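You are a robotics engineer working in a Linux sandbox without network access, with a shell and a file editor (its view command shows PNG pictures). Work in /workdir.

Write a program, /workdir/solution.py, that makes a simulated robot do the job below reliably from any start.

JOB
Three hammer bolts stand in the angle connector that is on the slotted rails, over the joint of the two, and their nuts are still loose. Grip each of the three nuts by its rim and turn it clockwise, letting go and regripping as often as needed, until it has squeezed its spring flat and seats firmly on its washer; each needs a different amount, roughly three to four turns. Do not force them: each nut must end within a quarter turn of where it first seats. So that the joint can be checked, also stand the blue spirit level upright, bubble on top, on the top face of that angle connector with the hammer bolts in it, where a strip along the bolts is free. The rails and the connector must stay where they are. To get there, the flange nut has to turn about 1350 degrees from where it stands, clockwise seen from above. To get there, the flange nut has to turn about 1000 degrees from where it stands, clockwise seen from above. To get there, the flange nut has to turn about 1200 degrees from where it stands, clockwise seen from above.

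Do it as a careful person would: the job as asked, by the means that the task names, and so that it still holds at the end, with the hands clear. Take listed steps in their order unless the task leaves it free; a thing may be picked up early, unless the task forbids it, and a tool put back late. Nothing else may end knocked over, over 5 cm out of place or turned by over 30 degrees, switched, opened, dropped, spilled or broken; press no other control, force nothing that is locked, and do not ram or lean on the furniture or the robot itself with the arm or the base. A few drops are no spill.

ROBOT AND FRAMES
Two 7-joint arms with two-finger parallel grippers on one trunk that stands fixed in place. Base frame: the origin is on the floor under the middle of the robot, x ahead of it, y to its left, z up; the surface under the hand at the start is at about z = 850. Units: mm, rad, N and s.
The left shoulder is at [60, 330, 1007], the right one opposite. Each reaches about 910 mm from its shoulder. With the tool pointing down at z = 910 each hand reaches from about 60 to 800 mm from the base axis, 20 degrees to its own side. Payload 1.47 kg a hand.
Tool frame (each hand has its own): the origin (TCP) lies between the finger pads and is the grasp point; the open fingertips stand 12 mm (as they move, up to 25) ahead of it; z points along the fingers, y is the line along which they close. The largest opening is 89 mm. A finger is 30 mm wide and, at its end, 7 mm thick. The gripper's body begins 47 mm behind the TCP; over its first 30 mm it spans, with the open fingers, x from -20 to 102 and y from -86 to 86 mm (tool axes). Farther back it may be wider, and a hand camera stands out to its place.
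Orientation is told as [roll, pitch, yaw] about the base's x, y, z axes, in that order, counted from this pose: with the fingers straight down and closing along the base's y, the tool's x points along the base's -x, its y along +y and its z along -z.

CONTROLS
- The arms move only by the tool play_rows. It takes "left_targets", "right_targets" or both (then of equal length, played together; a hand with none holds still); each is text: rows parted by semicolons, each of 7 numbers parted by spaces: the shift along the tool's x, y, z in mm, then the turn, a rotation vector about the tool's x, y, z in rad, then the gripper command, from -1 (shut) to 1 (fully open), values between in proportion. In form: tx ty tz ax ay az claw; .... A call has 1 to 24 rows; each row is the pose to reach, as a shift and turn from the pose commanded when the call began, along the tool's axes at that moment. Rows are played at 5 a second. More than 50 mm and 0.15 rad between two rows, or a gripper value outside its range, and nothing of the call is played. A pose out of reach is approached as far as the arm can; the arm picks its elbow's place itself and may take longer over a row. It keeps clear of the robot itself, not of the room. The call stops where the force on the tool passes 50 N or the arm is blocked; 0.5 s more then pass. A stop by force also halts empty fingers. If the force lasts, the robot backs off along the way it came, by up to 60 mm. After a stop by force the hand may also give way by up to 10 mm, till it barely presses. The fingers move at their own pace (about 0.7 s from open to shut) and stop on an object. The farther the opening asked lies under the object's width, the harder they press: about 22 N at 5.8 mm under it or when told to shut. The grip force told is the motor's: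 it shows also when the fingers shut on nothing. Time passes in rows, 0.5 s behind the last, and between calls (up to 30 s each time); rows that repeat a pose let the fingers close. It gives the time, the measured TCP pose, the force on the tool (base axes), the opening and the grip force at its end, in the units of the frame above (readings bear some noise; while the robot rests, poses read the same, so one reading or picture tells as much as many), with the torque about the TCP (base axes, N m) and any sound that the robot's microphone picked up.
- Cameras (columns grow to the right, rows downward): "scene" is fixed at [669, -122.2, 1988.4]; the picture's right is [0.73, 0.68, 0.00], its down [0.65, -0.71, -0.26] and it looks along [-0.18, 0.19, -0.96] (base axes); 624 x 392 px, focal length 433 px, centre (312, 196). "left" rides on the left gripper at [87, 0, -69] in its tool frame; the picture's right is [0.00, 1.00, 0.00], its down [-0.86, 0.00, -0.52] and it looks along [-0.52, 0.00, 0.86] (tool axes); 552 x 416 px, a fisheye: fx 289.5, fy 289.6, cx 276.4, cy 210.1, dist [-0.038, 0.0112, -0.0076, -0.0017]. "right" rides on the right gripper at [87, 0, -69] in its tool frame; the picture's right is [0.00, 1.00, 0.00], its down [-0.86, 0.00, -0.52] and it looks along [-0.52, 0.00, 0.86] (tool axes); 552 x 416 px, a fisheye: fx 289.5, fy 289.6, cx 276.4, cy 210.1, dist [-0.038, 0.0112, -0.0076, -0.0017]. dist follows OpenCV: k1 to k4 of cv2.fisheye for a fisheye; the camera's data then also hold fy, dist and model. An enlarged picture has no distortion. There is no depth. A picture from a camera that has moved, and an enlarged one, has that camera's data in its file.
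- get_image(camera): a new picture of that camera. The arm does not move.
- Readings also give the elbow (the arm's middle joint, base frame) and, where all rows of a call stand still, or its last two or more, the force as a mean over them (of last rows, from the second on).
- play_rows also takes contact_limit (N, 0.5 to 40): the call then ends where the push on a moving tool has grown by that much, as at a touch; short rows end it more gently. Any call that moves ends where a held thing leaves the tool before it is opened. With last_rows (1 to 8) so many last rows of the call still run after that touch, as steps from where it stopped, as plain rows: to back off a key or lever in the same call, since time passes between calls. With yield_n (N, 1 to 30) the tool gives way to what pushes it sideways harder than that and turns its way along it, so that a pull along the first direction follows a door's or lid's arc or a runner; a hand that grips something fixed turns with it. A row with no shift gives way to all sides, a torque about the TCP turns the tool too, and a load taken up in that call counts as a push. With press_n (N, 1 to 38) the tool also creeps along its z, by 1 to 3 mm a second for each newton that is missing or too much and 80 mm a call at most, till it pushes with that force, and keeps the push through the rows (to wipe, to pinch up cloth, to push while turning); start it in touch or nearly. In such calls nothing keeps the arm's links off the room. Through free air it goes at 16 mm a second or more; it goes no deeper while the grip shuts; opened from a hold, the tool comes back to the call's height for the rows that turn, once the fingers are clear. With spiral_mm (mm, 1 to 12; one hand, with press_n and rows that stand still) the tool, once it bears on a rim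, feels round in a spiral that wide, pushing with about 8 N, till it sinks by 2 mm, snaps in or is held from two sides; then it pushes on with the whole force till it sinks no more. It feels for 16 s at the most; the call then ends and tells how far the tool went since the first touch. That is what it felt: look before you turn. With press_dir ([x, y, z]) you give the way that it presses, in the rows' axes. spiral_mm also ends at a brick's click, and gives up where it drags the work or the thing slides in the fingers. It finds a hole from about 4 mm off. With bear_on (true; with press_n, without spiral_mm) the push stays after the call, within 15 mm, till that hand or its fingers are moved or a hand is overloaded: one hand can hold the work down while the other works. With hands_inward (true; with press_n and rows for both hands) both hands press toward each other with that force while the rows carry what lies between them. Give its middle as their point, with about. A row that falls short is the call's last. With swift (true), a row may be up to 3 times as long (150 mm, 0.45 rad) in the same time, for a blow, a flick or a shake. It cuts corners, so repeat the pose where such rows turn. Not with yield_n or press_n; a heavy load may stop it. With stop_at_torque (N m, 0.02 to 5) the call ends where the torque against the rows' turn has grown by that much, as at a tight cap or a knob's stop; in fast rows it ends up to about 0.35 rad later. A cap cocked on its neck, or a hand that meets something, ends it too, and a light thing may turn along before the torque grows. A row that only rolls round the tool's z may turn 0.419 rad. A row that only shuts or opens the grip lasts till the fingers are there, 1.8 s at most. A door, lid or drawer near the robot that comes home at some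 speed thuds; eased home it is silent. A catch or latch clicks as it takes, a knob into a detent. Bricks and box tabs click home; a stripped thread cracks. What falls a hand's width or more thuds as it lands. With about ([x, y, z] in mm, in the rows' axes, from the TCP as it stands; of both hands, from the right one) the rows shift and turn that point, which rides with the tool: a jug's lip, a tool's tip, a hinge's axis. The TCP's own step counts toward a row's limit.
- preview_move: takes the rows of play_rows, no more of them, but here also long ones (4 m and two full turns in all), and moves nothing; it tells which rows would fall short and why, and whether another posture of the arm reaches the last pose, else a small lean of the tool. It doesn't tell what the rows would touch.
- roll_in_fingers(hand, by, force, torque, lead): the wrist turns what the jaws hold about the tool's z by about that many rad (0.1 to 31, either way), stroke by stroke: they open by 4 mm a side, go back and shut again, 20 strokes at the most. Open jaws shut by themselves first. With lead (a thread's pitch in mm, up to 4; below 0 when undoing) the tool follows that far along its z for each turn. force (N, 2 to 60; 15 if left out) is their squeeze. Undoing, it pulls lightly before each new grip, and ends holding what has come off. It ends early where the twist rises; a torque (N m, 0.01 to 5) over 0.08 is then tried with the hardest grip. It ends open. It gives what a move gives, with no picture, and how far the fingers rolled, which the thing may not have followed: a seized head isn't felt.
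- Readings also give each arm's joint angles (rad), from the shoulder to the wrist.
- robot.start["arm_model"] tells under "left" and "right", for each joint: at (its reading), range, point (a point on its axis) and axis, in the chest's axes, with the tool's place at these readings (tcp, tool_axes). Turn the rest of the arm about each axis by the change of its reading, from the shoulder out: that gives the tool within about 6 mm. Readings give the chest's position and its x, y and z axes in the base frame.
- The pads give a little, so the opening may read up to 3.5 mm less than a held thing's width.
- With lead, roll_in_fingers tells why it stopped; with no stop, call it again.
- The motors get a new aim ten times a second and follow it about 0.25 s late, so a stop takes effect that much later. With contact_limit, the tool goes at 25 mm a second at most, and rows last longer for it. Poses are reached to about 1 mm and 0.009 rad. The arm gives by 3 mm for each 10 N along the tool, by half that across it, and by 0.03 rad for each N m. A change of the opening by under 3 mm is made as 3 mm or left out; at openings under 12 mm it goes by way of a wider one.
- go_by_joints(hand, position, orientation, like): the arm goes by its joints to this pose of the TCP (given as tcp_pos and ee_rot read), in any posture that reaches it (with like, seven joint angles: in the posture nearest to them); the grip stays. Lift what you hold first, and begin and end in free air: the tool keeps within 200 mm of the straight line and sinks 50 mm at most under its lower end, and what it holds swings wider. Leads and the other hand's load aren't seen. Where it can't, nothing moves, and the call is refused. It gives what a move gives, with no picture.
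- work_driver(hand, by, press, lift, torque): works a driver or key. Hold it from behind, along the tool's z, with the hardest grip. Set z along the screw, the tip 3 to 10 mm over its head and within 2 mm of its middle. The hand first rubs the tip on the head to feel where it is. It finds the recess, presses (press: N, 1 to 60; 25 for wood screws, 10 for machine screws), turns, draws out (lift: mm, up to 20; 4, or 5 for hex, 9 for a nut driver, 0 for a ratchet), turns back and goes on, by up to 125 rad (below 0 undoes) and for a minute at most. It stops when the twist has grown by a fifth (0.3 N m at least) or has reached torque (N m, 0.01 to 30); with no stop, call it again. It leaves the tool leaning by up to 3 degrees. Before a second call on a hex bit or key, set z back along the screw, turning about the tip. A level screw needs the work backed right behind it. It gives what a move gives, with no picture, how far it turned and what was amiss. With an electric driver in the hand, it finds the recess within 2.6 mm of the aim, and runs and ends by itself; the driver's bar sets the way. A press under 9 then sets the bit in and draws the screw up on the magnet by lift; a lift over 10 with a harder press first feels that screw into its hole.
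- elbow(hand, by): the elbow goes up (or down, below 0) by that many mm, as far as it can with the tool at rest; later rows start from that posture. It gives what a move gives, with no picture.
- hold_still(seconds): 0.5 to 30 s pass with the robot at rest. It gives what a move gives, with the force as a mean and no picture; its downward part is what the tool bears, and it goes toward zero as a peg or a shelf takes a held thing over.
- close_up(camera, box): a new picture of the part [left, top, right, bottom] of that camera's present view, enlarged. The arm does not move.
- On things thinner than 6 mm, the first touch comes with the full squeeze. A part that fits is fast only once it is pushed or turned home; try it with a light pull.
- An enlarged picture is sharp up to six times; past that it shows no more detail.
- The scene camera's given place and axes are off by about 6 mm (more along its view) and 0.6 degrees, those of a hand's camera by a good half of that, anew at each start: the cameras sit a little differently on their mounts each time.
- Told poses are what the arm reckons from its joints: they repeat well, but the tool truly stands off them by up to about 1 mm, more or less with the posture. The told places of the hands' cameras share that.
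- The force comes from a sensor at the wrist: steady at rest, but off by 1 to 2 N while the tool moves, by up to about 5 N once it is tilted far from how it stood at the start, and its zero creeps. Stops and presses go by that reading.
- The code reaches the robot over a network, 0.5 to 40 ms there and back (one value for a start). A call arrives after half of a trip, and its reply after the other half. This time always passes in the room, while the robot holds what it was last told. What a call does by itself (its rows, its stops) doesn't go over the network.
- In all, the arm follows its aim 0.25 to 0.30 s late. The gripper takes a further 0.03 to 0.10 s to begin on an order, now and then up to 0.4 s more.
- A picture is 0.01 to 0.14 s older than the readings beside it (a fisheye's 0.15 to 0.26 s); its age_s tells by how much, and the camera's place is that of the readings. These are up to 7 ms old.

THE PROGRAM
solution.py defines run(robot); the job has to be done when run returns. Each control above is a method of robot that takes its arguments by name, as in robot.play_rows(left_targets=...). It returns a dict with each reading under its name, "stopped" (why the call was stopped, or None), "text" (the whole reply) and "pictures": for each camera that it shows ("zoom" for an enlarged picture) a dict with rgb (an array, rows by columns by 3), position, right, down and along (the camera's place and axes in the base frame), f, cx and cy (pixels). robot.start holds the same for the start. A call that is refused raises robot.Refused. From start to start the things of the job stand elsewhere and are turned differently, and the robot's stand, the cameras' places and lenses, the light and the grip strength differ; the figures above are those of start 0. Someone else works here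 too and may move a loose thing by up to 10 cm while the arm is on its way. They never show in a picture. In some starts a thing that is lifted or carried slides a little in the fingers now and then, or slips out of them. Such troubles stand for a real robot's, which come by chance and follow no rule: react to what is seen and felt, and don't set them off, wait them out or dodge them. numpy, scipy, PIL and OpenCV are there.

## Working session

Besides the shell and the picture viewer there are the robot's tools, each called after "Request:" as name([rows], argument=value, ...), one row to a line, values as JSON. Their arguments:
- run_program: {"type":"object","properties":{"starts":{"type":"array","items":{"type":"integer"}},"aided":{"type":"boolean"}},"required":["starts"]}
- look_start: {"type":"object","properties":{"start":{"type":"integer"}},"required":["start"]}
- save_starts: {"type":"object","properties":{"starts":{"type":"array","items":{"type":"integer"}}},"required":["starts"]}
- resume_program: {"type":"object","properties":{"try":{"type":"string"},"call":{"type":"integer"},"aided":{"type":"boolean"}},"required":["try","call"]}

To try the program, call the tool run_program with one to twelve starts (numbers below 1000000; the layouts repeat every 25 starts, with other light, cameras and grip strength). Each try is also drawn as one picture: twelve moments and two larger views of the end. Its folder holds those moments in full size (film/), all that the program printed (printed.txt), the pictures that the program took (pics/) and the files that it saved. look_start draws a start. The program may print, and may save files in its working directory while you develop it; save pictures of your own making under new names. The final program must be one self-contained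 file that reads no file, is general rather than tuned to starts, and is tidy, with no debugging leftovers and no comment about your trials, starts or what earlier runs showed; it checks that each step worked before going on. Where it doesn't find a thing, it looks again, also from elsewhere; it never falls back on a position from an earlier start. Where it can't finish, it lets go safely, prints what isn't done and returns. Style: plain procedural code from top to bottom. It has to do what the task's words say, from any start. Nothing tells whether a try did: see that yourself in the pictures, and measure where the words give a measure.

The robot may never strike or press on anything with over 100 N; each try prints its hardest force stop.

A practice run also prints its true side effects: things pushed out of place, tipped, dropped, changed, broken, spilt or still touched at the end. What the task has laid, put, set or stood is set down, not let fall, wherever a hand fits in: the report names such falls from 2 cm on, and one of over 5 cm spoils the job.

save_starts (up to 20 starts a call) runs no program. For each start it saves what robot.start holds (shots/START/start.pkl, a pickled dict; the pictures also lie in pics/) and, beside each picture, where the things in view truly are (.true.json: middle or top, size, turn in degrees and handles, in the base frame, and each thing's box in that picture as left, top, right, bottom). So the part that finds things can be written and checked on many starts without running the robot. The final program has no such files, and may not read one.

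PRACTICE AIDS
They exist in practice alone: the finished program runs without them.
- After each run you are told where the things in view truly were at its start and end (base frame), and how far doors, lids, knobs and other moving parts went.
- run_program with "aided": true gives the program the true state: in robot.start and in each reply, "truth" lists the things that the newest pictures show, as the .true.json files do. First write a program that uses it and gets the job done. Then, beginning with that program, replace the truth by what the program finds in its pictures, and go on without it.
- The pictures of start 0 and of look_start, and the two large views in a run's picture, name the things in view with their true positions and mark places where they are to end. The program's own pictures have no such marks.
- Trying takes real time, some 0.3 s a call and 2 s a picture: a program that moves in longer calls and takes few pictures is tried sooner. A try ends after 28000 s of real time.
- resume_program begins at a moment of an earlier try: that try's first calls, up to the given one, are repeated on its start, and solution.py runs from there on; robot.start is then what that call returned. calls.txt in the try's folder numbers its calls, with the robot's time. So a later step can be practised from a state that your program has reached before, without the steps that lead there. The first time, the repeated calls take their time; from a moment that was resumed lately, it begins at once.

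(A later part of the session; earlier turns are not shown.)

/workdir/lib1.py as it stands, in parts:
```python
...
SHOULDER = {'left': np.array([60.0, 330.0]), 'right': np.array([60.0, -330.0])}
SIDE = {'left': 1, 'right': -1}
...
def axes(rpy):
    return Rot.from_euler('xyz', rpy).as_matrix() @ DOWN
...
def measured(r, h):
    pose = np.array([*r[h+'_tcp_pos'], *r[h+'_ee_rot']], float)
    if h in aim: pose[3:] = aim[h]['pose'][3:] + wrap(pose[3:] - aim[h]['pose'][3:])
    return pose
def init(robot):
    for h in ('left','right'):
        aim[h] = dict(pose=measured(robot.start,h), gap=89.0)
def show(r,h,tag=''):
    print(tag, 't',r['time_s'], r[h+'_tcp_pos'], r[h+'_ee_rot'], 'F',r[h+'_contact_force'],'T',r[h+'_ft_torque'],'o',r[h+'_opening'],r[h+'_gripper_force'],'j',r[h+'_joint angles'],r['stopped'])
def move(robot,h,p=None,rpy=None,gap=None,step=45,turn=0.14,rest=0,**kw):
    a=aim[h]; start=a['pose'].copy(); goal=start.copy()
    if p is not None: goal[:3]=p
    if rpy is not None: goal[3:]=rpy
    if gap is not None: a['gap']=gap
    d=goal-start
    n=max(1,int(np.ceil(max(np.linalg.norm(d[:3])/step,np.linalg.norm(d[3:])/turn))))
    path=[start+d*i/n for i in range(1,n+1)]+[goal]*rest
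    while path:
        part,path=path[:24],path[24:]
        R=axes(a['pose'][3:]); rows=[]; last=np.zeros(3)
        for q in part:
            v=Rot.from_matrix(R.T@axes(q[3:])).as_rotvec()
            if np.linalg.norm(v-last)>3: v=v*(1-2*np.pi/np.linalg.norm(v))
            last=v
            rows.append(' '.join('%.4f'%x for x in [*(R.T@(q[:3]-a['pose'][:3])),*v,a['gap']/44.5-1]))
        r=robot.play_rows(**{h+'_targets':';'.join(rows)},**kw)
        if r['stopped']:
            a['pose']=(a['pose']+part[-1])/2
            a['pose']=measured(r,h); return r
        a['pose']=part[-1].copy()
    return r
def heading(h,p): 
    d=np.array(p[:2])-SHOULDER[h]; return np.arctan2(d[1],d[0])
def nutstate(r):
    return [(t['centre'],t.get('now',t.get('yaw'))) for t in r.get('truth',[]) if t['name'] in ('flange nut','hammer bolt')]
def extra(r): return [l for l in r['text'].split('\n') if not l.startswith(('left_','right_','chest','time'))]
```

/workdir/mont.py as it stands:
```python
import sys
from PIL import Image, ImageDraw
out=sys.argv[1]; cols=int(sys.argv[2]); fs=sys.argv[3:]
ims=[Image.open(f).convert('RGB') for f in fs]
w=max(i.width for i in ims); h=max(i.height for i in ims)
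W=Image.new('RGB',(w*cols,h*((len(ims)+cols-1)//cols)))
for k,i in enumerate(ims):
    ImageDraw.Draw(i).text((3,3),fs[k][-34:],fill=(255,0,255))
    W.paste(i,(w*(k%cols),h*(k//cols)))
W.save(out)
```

```bash
cd /workdir; cut -c1-900 $(ls -d runs/*|tail -1)/printed.txt | sed 's/ j \[.*\] / /' | sed 's/, (\[45[03].0, [-0-9.]*, 9[67]5.0\], [0-9.]*)//g'
```

```text
 t 10.4 [451.2, 47.5, 1060.3] [-0.003, -0.002, -2.19] F [0.1, 0.2, 0.0] T [-0.02, 0.03, 0.0] o 29.5 0.0 None
{'stopped': None, 'text': 'left hand would fall short: row 2, 3 (row 2: the arm is stretched; short by 61.0 mm and 0.0 rad; another posture of the arm reaches the last pose)', 'left hand would fall short': 'row 2, 3 (row 2: the arm is stretched; short by 61.0 mm and 0.0 rad; another posture of the arm reaches the last pose)', 'truth': [{'name': 'flange nut', 'centre': [453.0, -52.0, 975.0], 'handles': [[453.0, -52.0, 978.0]], 'moves': 'turns', 'axis': [0.0, 0.0, -1.0], 'pivot': [453.0, -52.0, 970.0], 'now': 700.0, 'shut_open': [0.0, 2051.0]}, {'name': 'flange nut', 'centre': [451.0, 48.0, 974.0], 'handles': [[451.0, 48.0, 976.0]], 'moves': 'turns', 'axis': [0.0, 0.0, -1.0], 'pivot': [451.0, 48.0, 968.0], 'now': 1050.0, 'shut_open': [0.0, 2051.0]}, {'name': 'flange nut', 'centre': [450.0, 148.0, 975.0], 'handles': [[450.0, 148.0, 977.0]], 'moves': 'turns', 'axis': [0.0, 0.0, -1.0], 'pivot
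{'stopped': None, 'text': 'every row is in reach', 'every row is in reach': '', 'truth': [{'name': 'flange nut', 'centre': [453.0, -52.0, 975.0], 'handles': [[453.0, -52.0, 978.0]], 'moves': 'turns', 'axis': [0.0, 0.0, -1.0], 'pivot': [453.0, -52.0, 970.0], 'now': 700.0, 'shut_open': [0.0, 2051.0]}, {'name': 'flange nut', 'centre': [451.0, 48.0, 974.0], 'handles': [[451.0, 48.0, 976.0]], 'moves': 'turns', 'axis': [0.0, 0.0, -1.0], 'pivot': [451.0, 48.0, 968.0], 'now': 1050.0, 'shut_open': [0.0, 2051.0]}, {'name': 'flange nut', 'centre': [450.0, 148.0, 975.0], 'handles': [[450.0, 148.0, 977.0]], 'moves': 'turns', 'axis': [0.0, 0.0, -1.0], 'pivot': [450.0, 148.0, 969.0], 'now': 850.0, 'shut_open': [0.0, 2051.0]}, {'name': 'spirit level', 'centre': [821.0, 218.0, 876.0], 'size': [450.0, 22.0, 52.0], 'yaw': 130.0, 'tilt': 0, 'foot_top_z': [850.0, 902.0]}, {'name': 'angle connector', 'centre'
 t 13.5 [451.2, 48.5, 998.2] [-0.003, -0.002, -2.194] F [0.2, 0.2, 0.1] T [-0.03, 0.04, 0.01] o 29.5 0.1 None
shut t 14.4 [451.2, 48.6, 998.5] [-0.003, -0.002, -2.194] F [0.2, 0.4, 0.1] T [-0.05, 0.03, 0.02] o 19.7 21.8 None
turned t 16.6 [450.7, 47.8, 998.6] [-0.002, -0.002, 0.944] F [-1.8, -0.8, 2.3] T [0.0, 0.11, 0.04] o 19.7 21.9 None
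["left joints allow a turn about the tool's z of: [1.396, -4.538]"]
open t 17.6 [451.5, 48.7, 997.7] [-0.002, -0.002, 0.942] F [0.1, 0.0, 0.0] T [0.01, 0.02, 0.01] o 30.5 0.0 None
[([453.0, -52.0, 975.0], 700.0), ([451.0, 48.0, 973.0], 1230.4), ([451.0, 48.0, 965.0], 91.0)]
back t 19.9 [451.4, 48.5, 997.8] [-0.004, -0.002, -2.19] F [-0.1, 0.0, -0.3] T [0.0, -0.01, 0.0] o 30.5 0.0 None
shut t 21.6 [451.2, 48.4, 997.9] [-0.003, -0.002, -2.194] F [0.0, 0.1, -0.1] T [-0.02, 0.0, 0.02] o 19.7 22.3 None
turned t 23.8 [451.0, 48.3, 997.9] [-0.002, -0.004, 0.946] F [0.1, 0.7, 2.0] T [0.0, 0.05, -0.01] o 19.2 21.6 None
["left joints allow a turn about the tool's z of: [1.396, -4.538]"]
open t 24.8 [450.7, 48.0, 996.6] [-0.002, -0.004, 0.946] F [0.3, 0.1, -0.2] T [-0.01, 0.04, 0.01] o 30.5 0.1 None
[([453.0, -52.0, 975.0], 700.0), ([451.0, 48.0, 972.0], 1410.6), ([451.0, 48.0, 965.0], 91.0)]
back t 27.0 [451.0, 47.9, 997.0] [0.002, 0.0, -2.189] F [0.2, 0.1, -0.2] T [-0.02, 0.04, 0.0] o 30.5 0.0 None
shut t 28.8 [450.9, 48.0, 996.6] [0.0, 0.002, -2.194] F [0.1, 0.5, -0.3] T [0.0, 0.07, 0.01] o 19.2 22.4 None
turned t 30.9 [450.9, 48.1, 996.6] [0.0, 0.0, 0.947] F [-0.2, 0.4, 2.3] T [0.01, 0.07, 0.0] o 19.2 21.2 None
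["left joints allow a turn about the tool's z of: [1.396, -4.538]"]
open t 31.9 [450.9, 48.3, 995.6] [0.0, 0.0, 0.947] F [0.3, 0.1, -0.1] T [-0.02, 0.05, 0.0] o 30.0 0.1 None
[([452.0, -52.0, 975.0], 700.0), ([451.0, 48.0, 971.0], 1591.4), ([451.0, 48.0, 965.0], 90.0), ([452.0, -52.0, 965.0], 91.0)]
back t 34.3 [451.2, 48.4, 996.0] [-0.002, 0.0, -2.196] F [0.0, 0.2, -0.2] T [-0.04, 0.01, 0.01] o 30.0 0.2 None
shut t 36.3 [451.1, 48.4, 996.0] [-0.002, 0.0, -2.194] F [-0.2, 0.3, -0.1] T [0.02, 0.02, 0.02] o 19.2 21.8 None
turned t 38.5 [450.7, 48.0, 996.0] [-0.002, 0.0, 0.946] F [-0.1, 0.3, 2.4] T [0.0, 0.09, 0.01] o 19.2 21.8 None
["left joints allow a turn about the tool's z of: [1.396, -4.538]"]
open t 39.4 [450.8, 48.1, 994.9] [-0.002, 0.0, 0.946] F [0.3, -0.2, -0.1] T [0.04, 0.05, 0.01] o 30.0 0.0 None
[([452.0, -52.0, 975.0], 700.0), ([451.0, 48.0, 970.0], 1771.7), ([451.0, 48.0, 965.0], 90.0), ([452.0, -52.0, 965.0], 91.0)]
back t 41.8 [451.8, 48.2, 995.2] [-0.002, 0.0, -2.196] F [0.2, 0.1, -0.2] T [-0.01, 0.03, 0.01] o 30.0 0.0 None
shut t 43.8 [451.7, 48.3, 995.0] [-0.002, 0.0, -2.194] F [-0.3, 0.3, -0.2] T [-0.01, 0.02, 0.02] o 19.2 21.6 None
turned t 46.0 [450.9, 47.6, 994.9] [-0.002, -0.002, 0.944] F [-1.3, -0.4, 2.3] T [-0.01, 0.08, 0.03] o 18.7 22.1 None
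["left joints allow a turn about the tool's z of: [1.396, -4.538]"]
open t 47.0 [451.7, 48.6, 994.1] [-0.002, -0.002, 0.944] F [0.2, -0.2, -0.2] T [0.03, 0.04, 0.0] o 30.0 0.1 None
[([452.0, -52.0, 975.0], 700.0), ([451.0, 48.0, 969.0], 1952.5), ([451.0, 48.0, 965.0], 89.0), ([452.0, -52.0, 965.0], 91.0)]
back t 49.2 [451.4, 48.1, 994.3] [-0.002, -0.002, -2.192] F [0.2, 0.0, 0.0] T [0.01, 0.03, 0.01] o 30.0 0.1 None
shut t 51.1 [451.3, 47.9, 993.6] [-0.005, -0.002, -2.197] F [0.4, -0.2, -0.1] T [0.05, 0.1, 0.01] o 18.0 21.5 None
step 1 t 53.9 [451.2, 47.9, 993.7] [-0.002, -0.002, -2.37] F [0.3, -0.2, -0.2] T [0.06, 0.03, -0.02] o 17.5 22.4 None
[([452.0, -52.0, 975.0], 700.0), ([451.0, 48.0, 969.0], 1968.9), ([451.0, 48.0, 965.0], 88.0), ([452.0, -52.0, 965.0], 91.0)]
step 2 t 56.7 [451.2, 47.9, 993.7] [-0.002, -0.003, -2.543] F [0.0, 0.0, -0.3] T [0.0, 0.0, 0.01] o 17.5 21.8 None
[([452.0, -52.0, 975.0], 700.0), ([451.0, 48.0, 969.0], 1978.8), ([451.0, 48.0, 965.0], 88.0), ([452.0, -52.0, 965.0], 91.0)]
step 3 t 58.7 [451.2, 48.0, 993.7] [-0.002, -0.003, -2.716] F [0.1, -0.3, -3.5] T [-0.09, 0.01, 0.01] o 17.5 22.1 None
[([452.0, -52.0, 975.0], 700.0), ([451.0, 48.0, 969.0], 1988.7), ([451.0, 48.0, 965.0], 88.0), ([452.0, -52.0, 965.0], 91.0)]
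step 4 t 60.7 [451.2, 48.0, 993.7] [-0.002, -0.004, -2.889] F [0.0, -0.1, -3.4] T [0.07, 0.01, 0.0] o 17.5 21.8 None
[([452.0, -52.0, 975.0], 700.0), ([451.0, 48.0, 969.0], 1998.6), ([451.0, 48.0, 965.0], 88.0), ([452.0, -52.0, 965.0], 91.0)]
step 5 t 62.7 [451.2, 48.0, 993.7] [-0.003, -0.003, -3.063] F [0.1, -0.3, -4.0] T [-0.07, 0.04, -0.01] o 17.5 22.2 None
[([452.0, -52.0, 975.0], 700.0), ([451.0, 48.0, 969.0], 2008.5), ([451.0, 48.0, 965.0], 88.0), ([452.0, -52.0, 965.0], 91.0)]
step 6 t 64.7 [451.1, 48.1, 993.7] [0.002, 0.0, 3.042] F [0.1, -0.2, -3.4] T [-0.11, 0.01, 0.01] o 18.0 22.0 None
[([452.0, -52.0, 975.0], 700.0), ([451.0, 48.0, 969.0], 2018.7), ([451.0, 48.0, 965.0], 88.0), ([452.0, -52.0, 965.0], 91.0)]
step 7 t 66.8 [451.1, 48.1, 993.7] [0.002, 0.0, 2.866] F [-0.1, -0.4, -3.5] T [0.0, 0.0, -0.03] o 18.0 22.1 None
[([452.0, -52.0, 975.0], 700.0), ([451.0, 48.0, 969.0], 2028.8), ([451.0, 48.0, 965.0], 88.0), ([452.0, -52.0, 965.0], 91.0)]
step 8 t 68.8 [451.1, 48.1, 993.7] [0.002, 0.0, 2.691] F [0.4, -0.3, -3.5] T [-0.03, 0.06, -0.02] o 18.0 21.5 None
[([452.0, -52.0, 975.0], 700.0), ([451.0, 48.0, 969.0], 2038.8), ([451.0, 48.0, 965.0], 88.0), ([452.0, -52.0, 965.0], 91.0)]
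step 9 t 70.8 [451.2, 48.1, 993.7] [0.002, 0.0, 2.517] F [-0.2, 0.0, -0.7] T [-0.09, 0.03, -0.01] o 18.0 21.9 None
[([452.0, -52.0, 975.0], 700.0), ([451.0, 48.0, 969.0], 2048.8), ([451.0, 48.0, 965.0], 88.0), ([452.0, -52.0, 965.0], 91.0)]
step 10 t 72.8 [451.2, 48.2, 993.8] [0.002, -0.002, 2.348] F [-0.2, -0.2, -0.4] T [-0.01, 0.04, 0.2] o 18.0 21.8 None
[([452.0, -52.0, 975.0], 700.0), ([451.0, 48.0, 969.0], 2057.1), ([451.0, 48.0, 965.0], 88.0), ([452.0, -52.0, 965.0], 91.0)]
step 11 t 74.8 [450.8, 48.8, 994.0] [0.005, -0.004, 2.18] F [-1.4, 1.0, -0.3] T [0.03, 0.07, 0.3] o 19.2 22.1 None
[([452.0, -52.0, 975.0], 700.0), ([451.0, 48.0, 969.0], 2057.1), ([451.0, 48.0, 965.0], 87.0), ([452.0, -52.0, 965.0], 91.0)]
step 12 t 76.8 [450.9, 48.4, 994.5] [0.002, 0.002, 2.0] F [0.0, 0.0, -0.1] T [-0.03, 0.02, 0.19] o 20.4 22.4 None
[([452.0, -52.0, 975.0], 700.0), ([451.0, 48.0, 969.0], 2057.1), ([451.0, 48.0, 965.0], 87.0), ([452.0, -52.0, 965.0], 91.0)]
step 13 t 79.6 [451.0, 48.2, 995.0] [0.002, 0.002, 1.826] F [-0.6, 0.1, -0.3] T [-0.01, 0.04, 0.11] o 20.4 21.4 None
[([452.0, -52.0, 975.0], 700.0), ([451.0, 48.0, 969.0], 2057.1), ([451.0, 48.0, 965.0], 87.0), ([452.0, -52.0, 965.0], 91.0)]
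step 14 t 82.4 [451.0, 48.0, 995.1] [0.002, 0.004, 1.649] F [-0.3, 0.5, 1.6] T [-0.02, 0.07, 0.05] o 20.4 21.8 None
[([452.0, -52.0, 975.0], 700.0), ([451.0, 48.0, 969.0], 2057.1), ([451.0, 48.0, 965.0], 87.0), ([452.0, -52.0, 965.0], 91.0)]
step 15 t 84.4 [451.0, 47.9, 994.8] [0.002, 0.005, 1.469] F [-1.2, -0.4, 2.7] T [-0.01, 0.06, 0.0] o 19.2 22.1 None
[([452.0, -52.0, 975.0], 700.0), ([451.0, 48.0, 969.0], 2057.1), ([451.0, 48.0, 965.0], 87.0), ([452.0, -52.0, 965.0], 91.0)]
open t 85.5 [450.7, 48.5, 993.7] [0.0, -0.002, 1.469] F [0.3, 0.1, -0.3] T [-0.02, 0.04, 0.01] o 30.0 0.1 None
[([452.0, -52.0, 975.0], 700.0), ([451.0, 48.0, 969.0], 2057.1), ([451.0, 48.0, 965.0], 87.0), ([452.0, -52.0, 965.0], 91.0)]
```

```bash
cd /workdir; cat > reach.py <<'EOF'
import json,numpy as np
from lib1 import *
def truth(s):
    seen={}
    for c in ['scene','left','right']:
        for th in json.load(open(f'shots/{s}/pics/000_{c}.true.json'))['things']: seen[(th['name'],tuple(th['centre']))]=th
    return list(seen.values())
def stretch(h,p,z):
    v=np.array(p)-247*np.array(z)-np.array([*SHOULDER[h],1007])
    a=v@z; return np.hypot(a,np.linalg.norm(v-a*z)-76)
if __name__=='__main__':
  for s in range(25):
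    T=truth(s); L=[t for t in T if t['name']=='spirit level'][0]; C=[t for t in T if t['name']=='angle connector'][0]
    c=np.array(L['centre'],float); c[2]=888; a=np.radians(L['yaw']); u=np.array([np.cos(a),np.sin(a),0]); u*=np.sign(u[0])
    out=[]
    for h in SHOULDER:
        t=[t for t in sorted(range(-70,71),key=abs) if stretch(h,c,np.sin(np.radians(t))*u+np.cos(np.radians(t))*np.array([0,0,-1]))<632]
        d=[d for d in sorted(range(-215,216,5),key=abs) if stretch(h,c-d*u,np.array([0,0,-1.]))<632]
        out.append((h,t[:1],d[:1]))
    print(s,L['centre'],L['yaw'],'railfar',C['centre'][0]+68,'near end x %.0f'%(c[0]-225*u[0]),out)
EOF
python3 reach.py
```

```text
0 [821.0, 218.0, 876.0] 130.0 railfar 502.0 near end x 676 [('left', [24], [105]), ('right', [], [])]
1 [714.0, -64.0, 876.0] 45.0 railfar 502.0 near end x 555 [('left', [], []), ('right', [3], [15])]
2 [810.0, 142.0, 876.0] -13.0 railfar 452.0 near end x 591 [('left', [18], [80]), ('right', [], [])]
3 [809.0, 230.0, 876.0] -65.0 railfar 502.0 near end x 714 [('left', [28], [130]), ('right', [], [])]
4 [833.0, 91.0, 876.0] 117.0 railfar 552.0 near end x 731 [('left', [44], [185]), ('right', [], [])]
5 [628.0, 37.0, 876.0] -88.0 railfar 452.0 near end x 620 [('left', [0], [0]), ('right', [0], [0])]
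6 [803.0, 104.0, 876.0] -6.0 railfar 552.0 near end x 579 [('left', [20], [85]), ('right', [], [])]
7 [794.0, 110.0, 876.0] -33.0 railfar 552.0 near end x 605 [('left', [17], [75]), ('right', [], [])]
8 [778.0, 250.0, 876.0] -144.0 railfar 552.0 near end x 596 [('left', [9], [40]), ('right', [], [])]
9 [601.0, -37.0, 876.0] 87.0 railfar 502.0 near end x 589 [('left', [0], [0]), ('right', [0], [0])]
10 [780.0, 131.0, 876.0] -37.0 railfar 552.0 near end x 600 [('left', [13], [60]), ('right', [], [])]
11 [770.0, -134.0, 876.0] -154.0 railfar 502.0 near end x 568 [('left', [], []), ('right', [10], [45])]
12 [761.0, 126.0, 876.0] -157.0 railfar 502.0 near end x 554 [('left', [11], [50]), ('right', [37], [145])]
13 [599.0, 272.0, 876.0] -64.0 railfar 452.0 near end x 500 [('left', [0], [0]), ('right', [], [])]
14 [808.0, 191.0, 876.0] -63.0 railfar 452.0 near end x 706 [('left', [27], [120]), ('right', [], [])]
15 [785.0, 121.0, 876.0] -162.0 railfar 502.0 near end x 571 [('left', [17], [75]), ('right', [44], [165])]
16 [823.0, 169.0, 876.0] -31.0 railfar 552.0 near end x 630 [('left', [21], [95]), ('right', [], [])]
17 [795.0, 216.0, 876.0] 146.0 railfar 502.0 near end x 608 [('left', [13], [55]), ('right', [], [])]
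18 [769.0, 115.0, 876.0] -51.0 railfar 502.0 near end x 627 [('left', [13], [60]), ('right', [], [])]
19 [796.0, 33.0, 876.0] 141.0 railfar 502.0 near end x 621 [('left', [25], [105]), ('right', [], [])]
20 [727.0, 218.0, 876.0] -117.0 railfar 502.0 near end x 625 [('left', [0], [0]), ('right', [54], [190])]
21 [724.0, 145.0, 876.0] -36.0 railfar 502.0 near end x 542 [('left', [0], [0]), ('right', [], [])]
22 [639.0, -35.0, 876.0] 117.0 railfar 502.0 near end x 537 [('left', [0], [0]), ('right', [0], [0])]
23 [747.0, 35.0, 876.0] -163.0 railfar 502.0 near end x 532 [('left', [16], [75]), ('right', [20], [85])]
24 [599.0, -46.0, 876.0] 98.0 railfar 502.0 near end x 568 [('left', [0], [0]), ('right', [0], [0])]
```

```bash
cd /workdir; cat lib1.py > solution.py; cat >> solution.py <<'EOF'
def px(pic,p):
    d=np.array(p)-pic['position']; return np.array([pic['cx']+pic['f']*(d@pic['right'])/(d@pic['along']),pic['cy']+pic['f']*(d@pic['down'])/(d@pic['along'])])
def run(robot):
    init(robot)
    T=robot.start['truth']
    L=[t for t in T if t['name']=='spirit level'][0]
    h='left'
    r=move(robot,'right',[250,-450,1250])
    sc=robot.start['pictures']['scene']
    for rpy in ([0,0,np.pi],[-1.5,0,np.pi*0.9],[0,1.5,np.pi*0.9]):
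        r=move(robot,h,[620,100,1150],rpy,gap=40); show(r,h)
        c=px(sc,np.array([620,100,1150])-110*axes(rpy)[:,2])
        robot.close_up(camera='scene',box=[int(c[0]-110),max(0,int(c[1]-100)),int(c[0]+110),min(392,int(c[1]+100))])
    r=move(robot,h,[700,200,1050],[0,0,np.pi],gap=89); show(r,h)
    robot.get_image(camera=h)
    r=move(robot,h,[740,260,930],[0,1.0,np.radians(220)],gap=89); show(r,h)
    robot.get_image(camera=h)
    robot.close_up(camera=h,box=[100,50,450,300])
EOF
python3 - <<'EOF'
import re
s=open('/workdir/solution.py').read()
s=s.replace("r=move(robot,h,[740,260,930],[0,1.0,np.radians(220)],gap=89); show(r,h)","r=move(robot,h,[720,200,1000],[0,-0.0,np.radians(40)],gap=89); show(r,h)")
open('/workdir/solution.py','w').write(s)
EOF
```

```text
(no output)
```

Request:
run_program(starts=[0], aided=true)

```text
start 0: the program ran to its end; ended at 19 s after 12 calls; force stops 0; side effects: none; picture: runs/007_start0/film.png
truly, at the start (base frame, mm): flange nut middle [453.0, -52.0, 975.0], turned to 700.0 degrees (shut 0.0, open 2051.0); flange nut middle [451.0, 48.0, 974.0], turned to 1050.0 degrees (shut 0.0, open 2051.0); flange nut middle [450.0, 148.0, 975.0], turned to 850.0 degrees (shut 0.0, open 2051.0); spirit level middle [821.0, 218.0, 876.0], turned 130.0 degrees; angle connector middle [434.0, 123.0, 916.0], turned 90.0 degrees; sprung washer middle [453.0, -52.0, 961.0], slid to 8.0 (shut 0.0, open 18.0); hammer bolt middle [453.0, -52.0, 965.0], turned 91.0 degrees; sprung washer middle [451.0, 48.0, 961.0], slid to 8.0 (shut 0.0, open 18.0); hammer bolt middle [451.0, 48.0, 965.0], turned 91.0 degrees; sprung washer middle [450.0, 148.0, 961.0], slid to 8.0 (shut 0.0, open 18.0); hammer bolt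 middle [450.0, 148.0, 965.0], turned 90.0 degrees; slotted rail middle [455.0, -192.0, 900.0], turned 91.0 degrees
truly, at the end (base frame, mm): flange nut middle [453.0, -52.0, 975.0], turned to 700.0 degrees (shut 0.0, open 2051.0); flange nut middle [451.0, 48.0, 974.0], turned to 1050.0 degrees (shut 0.0, open 2051.0); flange nut middle [450.0, 148.0, 975.0], turned to 850.0 degrees (shut 0.0, open 2051.0); spirit level middle [821.0, 218.0, 876.0], turned 130.0 degrees; angle connector middle [434.0, 123.0, 916.0], turned 90.0 degrees; sprung washer middle [453.0, -52.0, 961.0], slid to 8.0 (shut 0.0, open 18.0); sprung washer middle [451.0, 48.0, 961.0], slid to 8.0 (shut 0.0, open 18.0); hammer bolt middle [453.0, -52.0, 965.0], turned 91.0 degrees; hammer bolt middle [451.0, 48.0, 965.0], turned 91.0 degrees; sprung washer middle [450.0, 148.0, 961.0], slid to 8.0 (shut 0.0, open 18.0); hammer bolt middle [450.0, 148.0, 965.0], turned 90.0 degrees; slotted rail middle [455.0, -192.0, 900.0], turned 91.0 degrees; flange nut middle [786.0, -341.0, 890.0], turned to -0.0 degrees (shut 0.0, open 3703.0); direction switch middle [566.0, -523.0, 1013.0], slid to 5.0 (shut -5.0, open 5.0); hammer bolt middle [786.0, -341.0, 876.0], turned 147.0 degrees; sprung washer middle [786.0, -341.0, 864.0], slid to -0.0 (shut 0.0, open 18.0)
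truly, parts that move: flange nut turns from 0 (shut) to 2051 (open) degrees: 700 at the start, 700 to 700 on the way, 700 at the end; flange nut turns from 0 (shut) to 2051 (open) degrees: 1050 at the start, 1050 to 1050 on the way, 1050 at the end; flange nut turns from 0 (shut) to 2051 (open) degrees: 850 at the start, 850 to 850 on the way, 850 at the end; sprung washer slides from 0 (shut) to 18 (open) mm: 8 at the start, -0 to 8 on the way, -0 at the end; direction switch slides from -5 (shut) to 5 (open) mm: 5 at the start, 5 to 5 on the way, 5 at the end; wrench trigger slides from 0 (shut) to 8 (open) mm: -0 at the start, -0 to -0 on the way, -0 at the end; pack release key slides from 0 (shut) to 4 (open) mm: -0 at the start, -0 to -0 on the way, -0 at the end; flange nut turns from 0 (shut) to 3703 (open) degrees: -0 at the start, -0 to -0 on the way, -0 at the end
 t 8.4 [604.8, 103.9, 1155.6] [0.002, -0.002, 3.016] F [0.1, 0.2, -0.3] T [-0.03, 0.03, 0.0] o 40.1 0.0 j [0.469, 0.733, -0.295, 0.422, 0.218, 2.0, 0.213] None
 t 9.3 [604.2, 104.2, 1154.8] [-0.019, 0.0, 3.007] F [0.3, 0.2, 0.2] T [-0.03, 0.04, 0.01] o 40.1 0.0 j [0.492, 0.71, -0.311, 0.469, 0.199, 1.981, 0.199] None
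 t 14.1 [604.6, 104.4, 1154.6] [1.567, 0.085, -1.773] F [0.1, 0.7, -0.3] T [-0.01, -0.05, -0.07] o 40.1 0.1 j [1.773, 0.243, -1.302, 2.384, 0.363, -0.843, 1.482] None
 t 16.6 [632.2, 21.3, 1043.7] [1.433, -0.251, -3.049] F [0.2, -0.7, -0.2] T [-0.01, 0.02, -0.03] o 88.8 0.0 j [0.127, 1.093, -0.094, 0.827, -1.573, -1.421, 3.063] None
 t 19.1 [641.0, -0.4, 1038.0] [1.346, 0.895, 3.03] F [0.2, -0.2, -0.2] T [-0.03, 0.01, -0.02] o 88.8 0.0 j [0.152, 1.225, -0.105, 0.571, -1.574, -1.388, 2.033] None
```

```bash
cd /workdir; P=$(ls -d runs/*|tail -1)/pics; python3 mont.py view/a.png 3 $P/*zoom.png $(ls $P/*left.png | tail -2)
```

```text
(no output)
```

View /workdir/view/a.png

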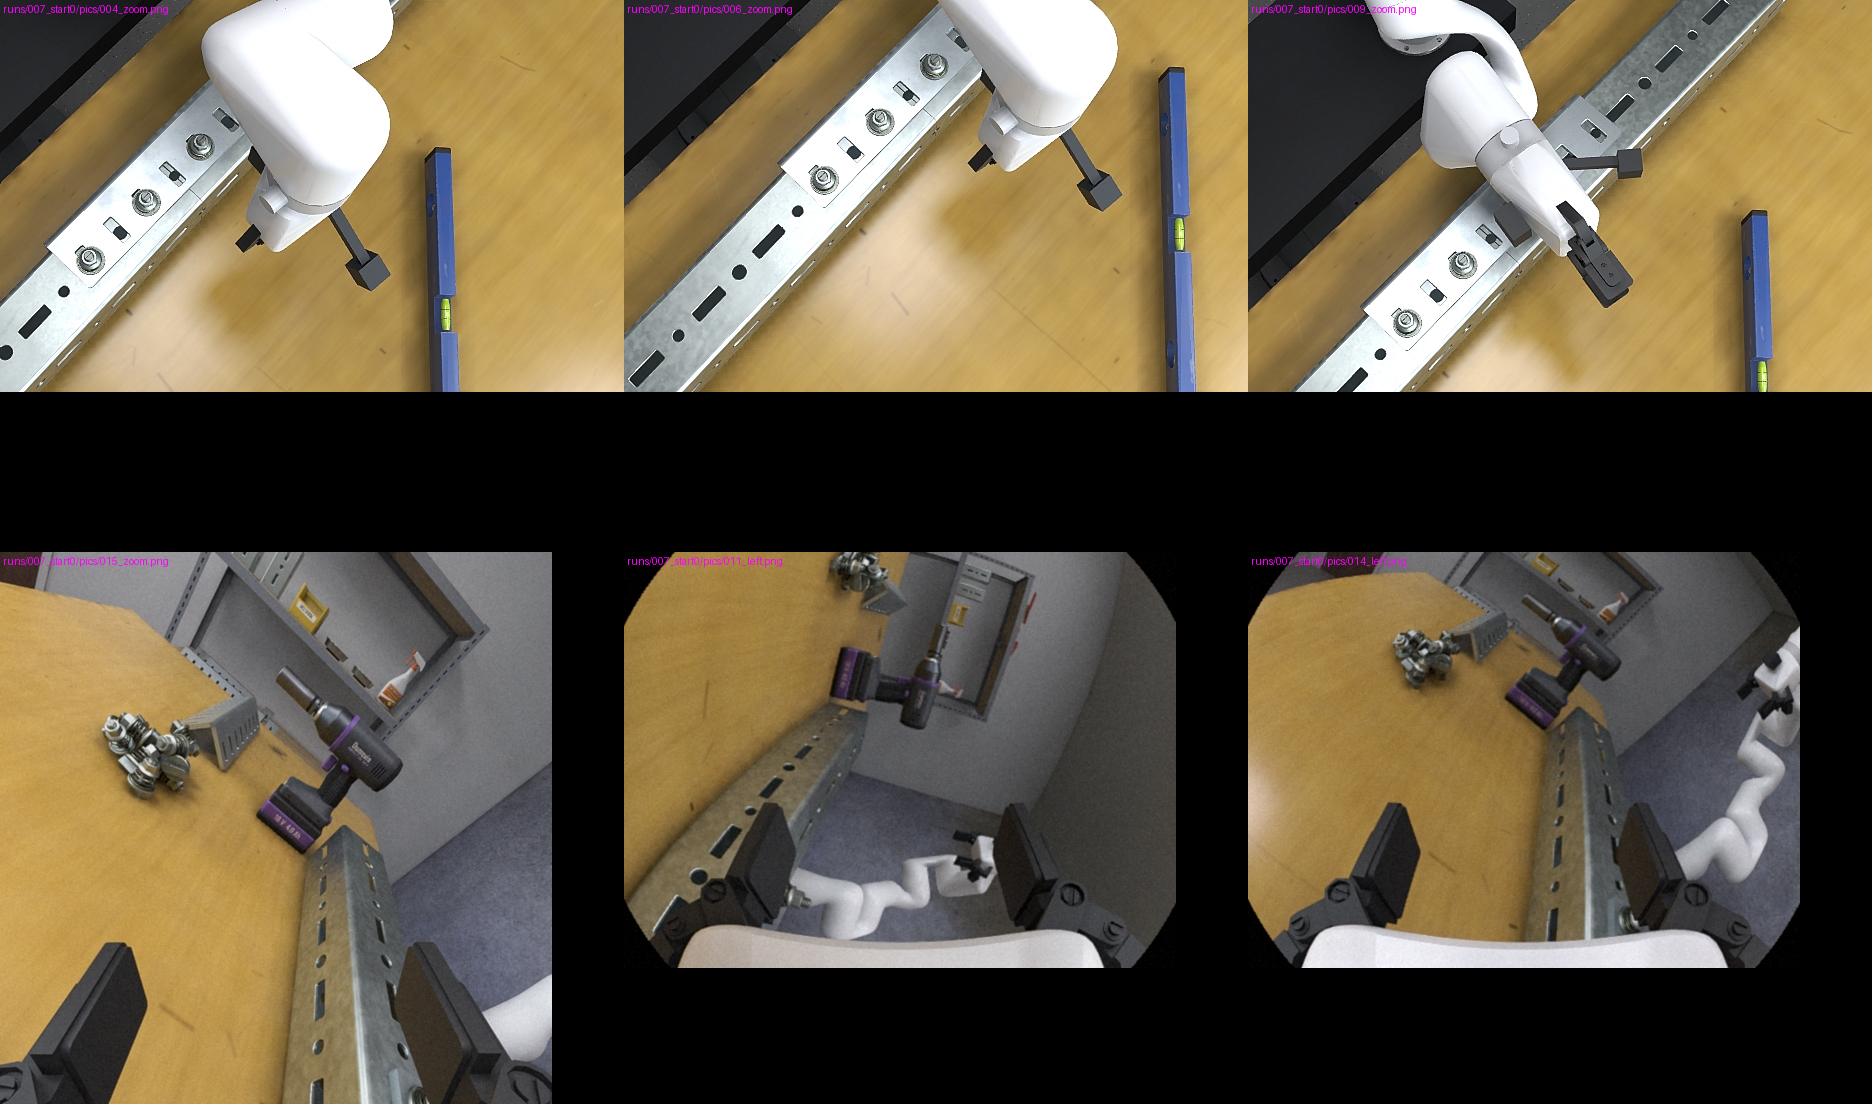

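```bash
cd /workdir; python3 - <<'EOF'
s=open('lib1.py').read()
old=s[s.index("        if r['stopped']:\n"):s.index("def heading")]
new='''        a['pose']=part[-1].copy()
        got=measured(r,h); off=got-a['pose']
        if r['stopped'] or np.linalg.norm(off[:3])>4 or np.linalg.norm(off[3:])>0.04:
            a['pose']=got; r['stopped']=r['stopped'] or 'fell short'; return r
        if np.linalg.norm(r[h+'_contact_force'])<1.5: a['pose']+=0.3*off
    return r
'''
s=s.replace(old,new)
s+='''
def stretch(h,p,z=np.array([0,0,-1.])):
    v=np.array(p)-247*np.array(z)-np.array([*SHOULDER[h],1007])
    a=v@z; return np.hypot(a,np.linalg.norm(v-a*z)-76)
def lv(r):
    L=[t for t in r.get('truth',[]) if t['name']=='spirit level']
    return L[0] if L else None
def lvs(r):
    L=lv(r); return L and (L['centre'],L['yaw'],L['tilt'],L['size'])
'''
open('lib1.py','w').write(s)
EOF
cat lib1.py > solution.py; cat >> solution.py <<'EOF'
def near_yaw(h,p,a):
    mid=heading(h,p)+SIDE[h]*np.pi
    return mid+(a-mid+np.pi/2)%np.pi-np.pi/2
def say(r,h,tag):
    print(tag,'t',r['time_s'],r[h+'_tcp_pos'],r[h+'_ee_rot'],'F',r[h+'_contact_force'],'T',r[h+'_ft_torque'],'o',r[h+'_opening'],r[h+'_gripper_force'],'|',lvs(r),r['stopped'] or '',[e for e in extra(r) if 'joints allow' not in e] or '')
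def run(robot):
    init(robot)
    T=robot.start['truth']
    C=np.array([t for t in T if t['name']=='angle connector'][0]['centre'])
    L=lv(robot.start); print(lvs(robot.start))
    for h in SHOULDER: r=move(robot,h,[250,SIDE[h]*400,1200]); say(r,h,'park')
    last=None
    for attempt in range(5):
        r=robot.get_image(camera='scene'); L=lv(r) or L
        if L['tilt']>10: print('tipped',L); return
        c=np.array(L['centre'],float); c[2]=888; a=np.radians(L['yaw']); u=np.array([np.cos(a),np.sin(a),0]); u*=np.sign(u[0])
        opts=sorted([(abs(d),stretch(h,c-d*u),h,d) for h in SHOULDER for d in range(-205,206,5) if stretch(h,c-d*u+[0,0,35 if d else 170])<638])
        if not opts: print('out of reach'); return
        _,_,h,d=opts[0]; print(h,d)
        if last and last!=h: move(robot,last,[250,SIDE[last]*400,1200])
        last=h
        g=c-d*u; yaw=near_yaw(h,g,a)
        inw=np.array([*(SHOULDER[h]-g[:2]),0]); inw/=np.linalg.norm(inw)
        r=move(robot,h,g+60*inw+[0,0,160],[0,0,yaw],gap=70,turn=0.14); say(r,h,'over')
        r=move(robot,h,g+[0,0,45]); say(r,h,'above')
        r=robot.get_image(camera=h); L2=lv(r); print('  ',lvs(r))
        if L2 and np.linalg.norm(np.array(L2['centre'])-L['centre'])>4:
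            print('MOVED'); move(robot,h,g+60*inw+[0,0,160]); L=L2; continue
        r=move(robot,h,g,contact_limit=6); say(r,h,'down')
        r=move(robot,h,gap=0); say(r,h,'shut')
        if d:
            turn=(np.pi/2 if u[1]>0 else -np.pi/2)-np.arctan2(u[1],u[0])
            r=move(robot,h,g+[0,0,2],[0,0,yaw+turn],turn=0.08); say(r,h,'swung')
            s=np.sign(u[1]); goal=np.array([C[0]+68+85,np.clip(g[1]+s*d,C[1]-60,C[1]+60)-s*d,890])
            r=move(robot,h,goal,step=25); say(r,h,'pulled')
            r=move(robot,h,goal-[0,0,2]); r=move(robot,h,gap=50); say(r,h,'open')
            r=move(robot,h,goal+[0,0,150]); say(r,h,'up')
            continue
        r=move(robot,h,g+[0,0,15],rest=3); say(r,h,'lift15')
        r=move(robot,h,g+[0,0,165],step=30,rest=2); say(r,h,'lift')
        goal=np.array([C[0]-20,C[1],996]); y2=near_yaw(h,goal,np.pi/2)
        r=move(robot,h,goal+[0,0,57],[0,0,y2],step=30,turn=0.1,rest=2); say(r,h,'carried')
        r=robot.get_image(camera=h); print('  ',lvs(r))
        r=move(robot,h,goal+[0,0,8],contact_limit=6); say(r,h,'low')
        r=move(robot,h,goal-[0,0,10],contact_limit=6,step=2); say(r,h,'set')
        r=move(robot,h,gap=30); say(r,h,'open')
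        r=move(robot,h,goal+[0,0,120]); say(r,h,'up')
        r=robot.get_image(camera=h); print('  ',lvs(r))
        break
EOF
```

```text
(no output)
```

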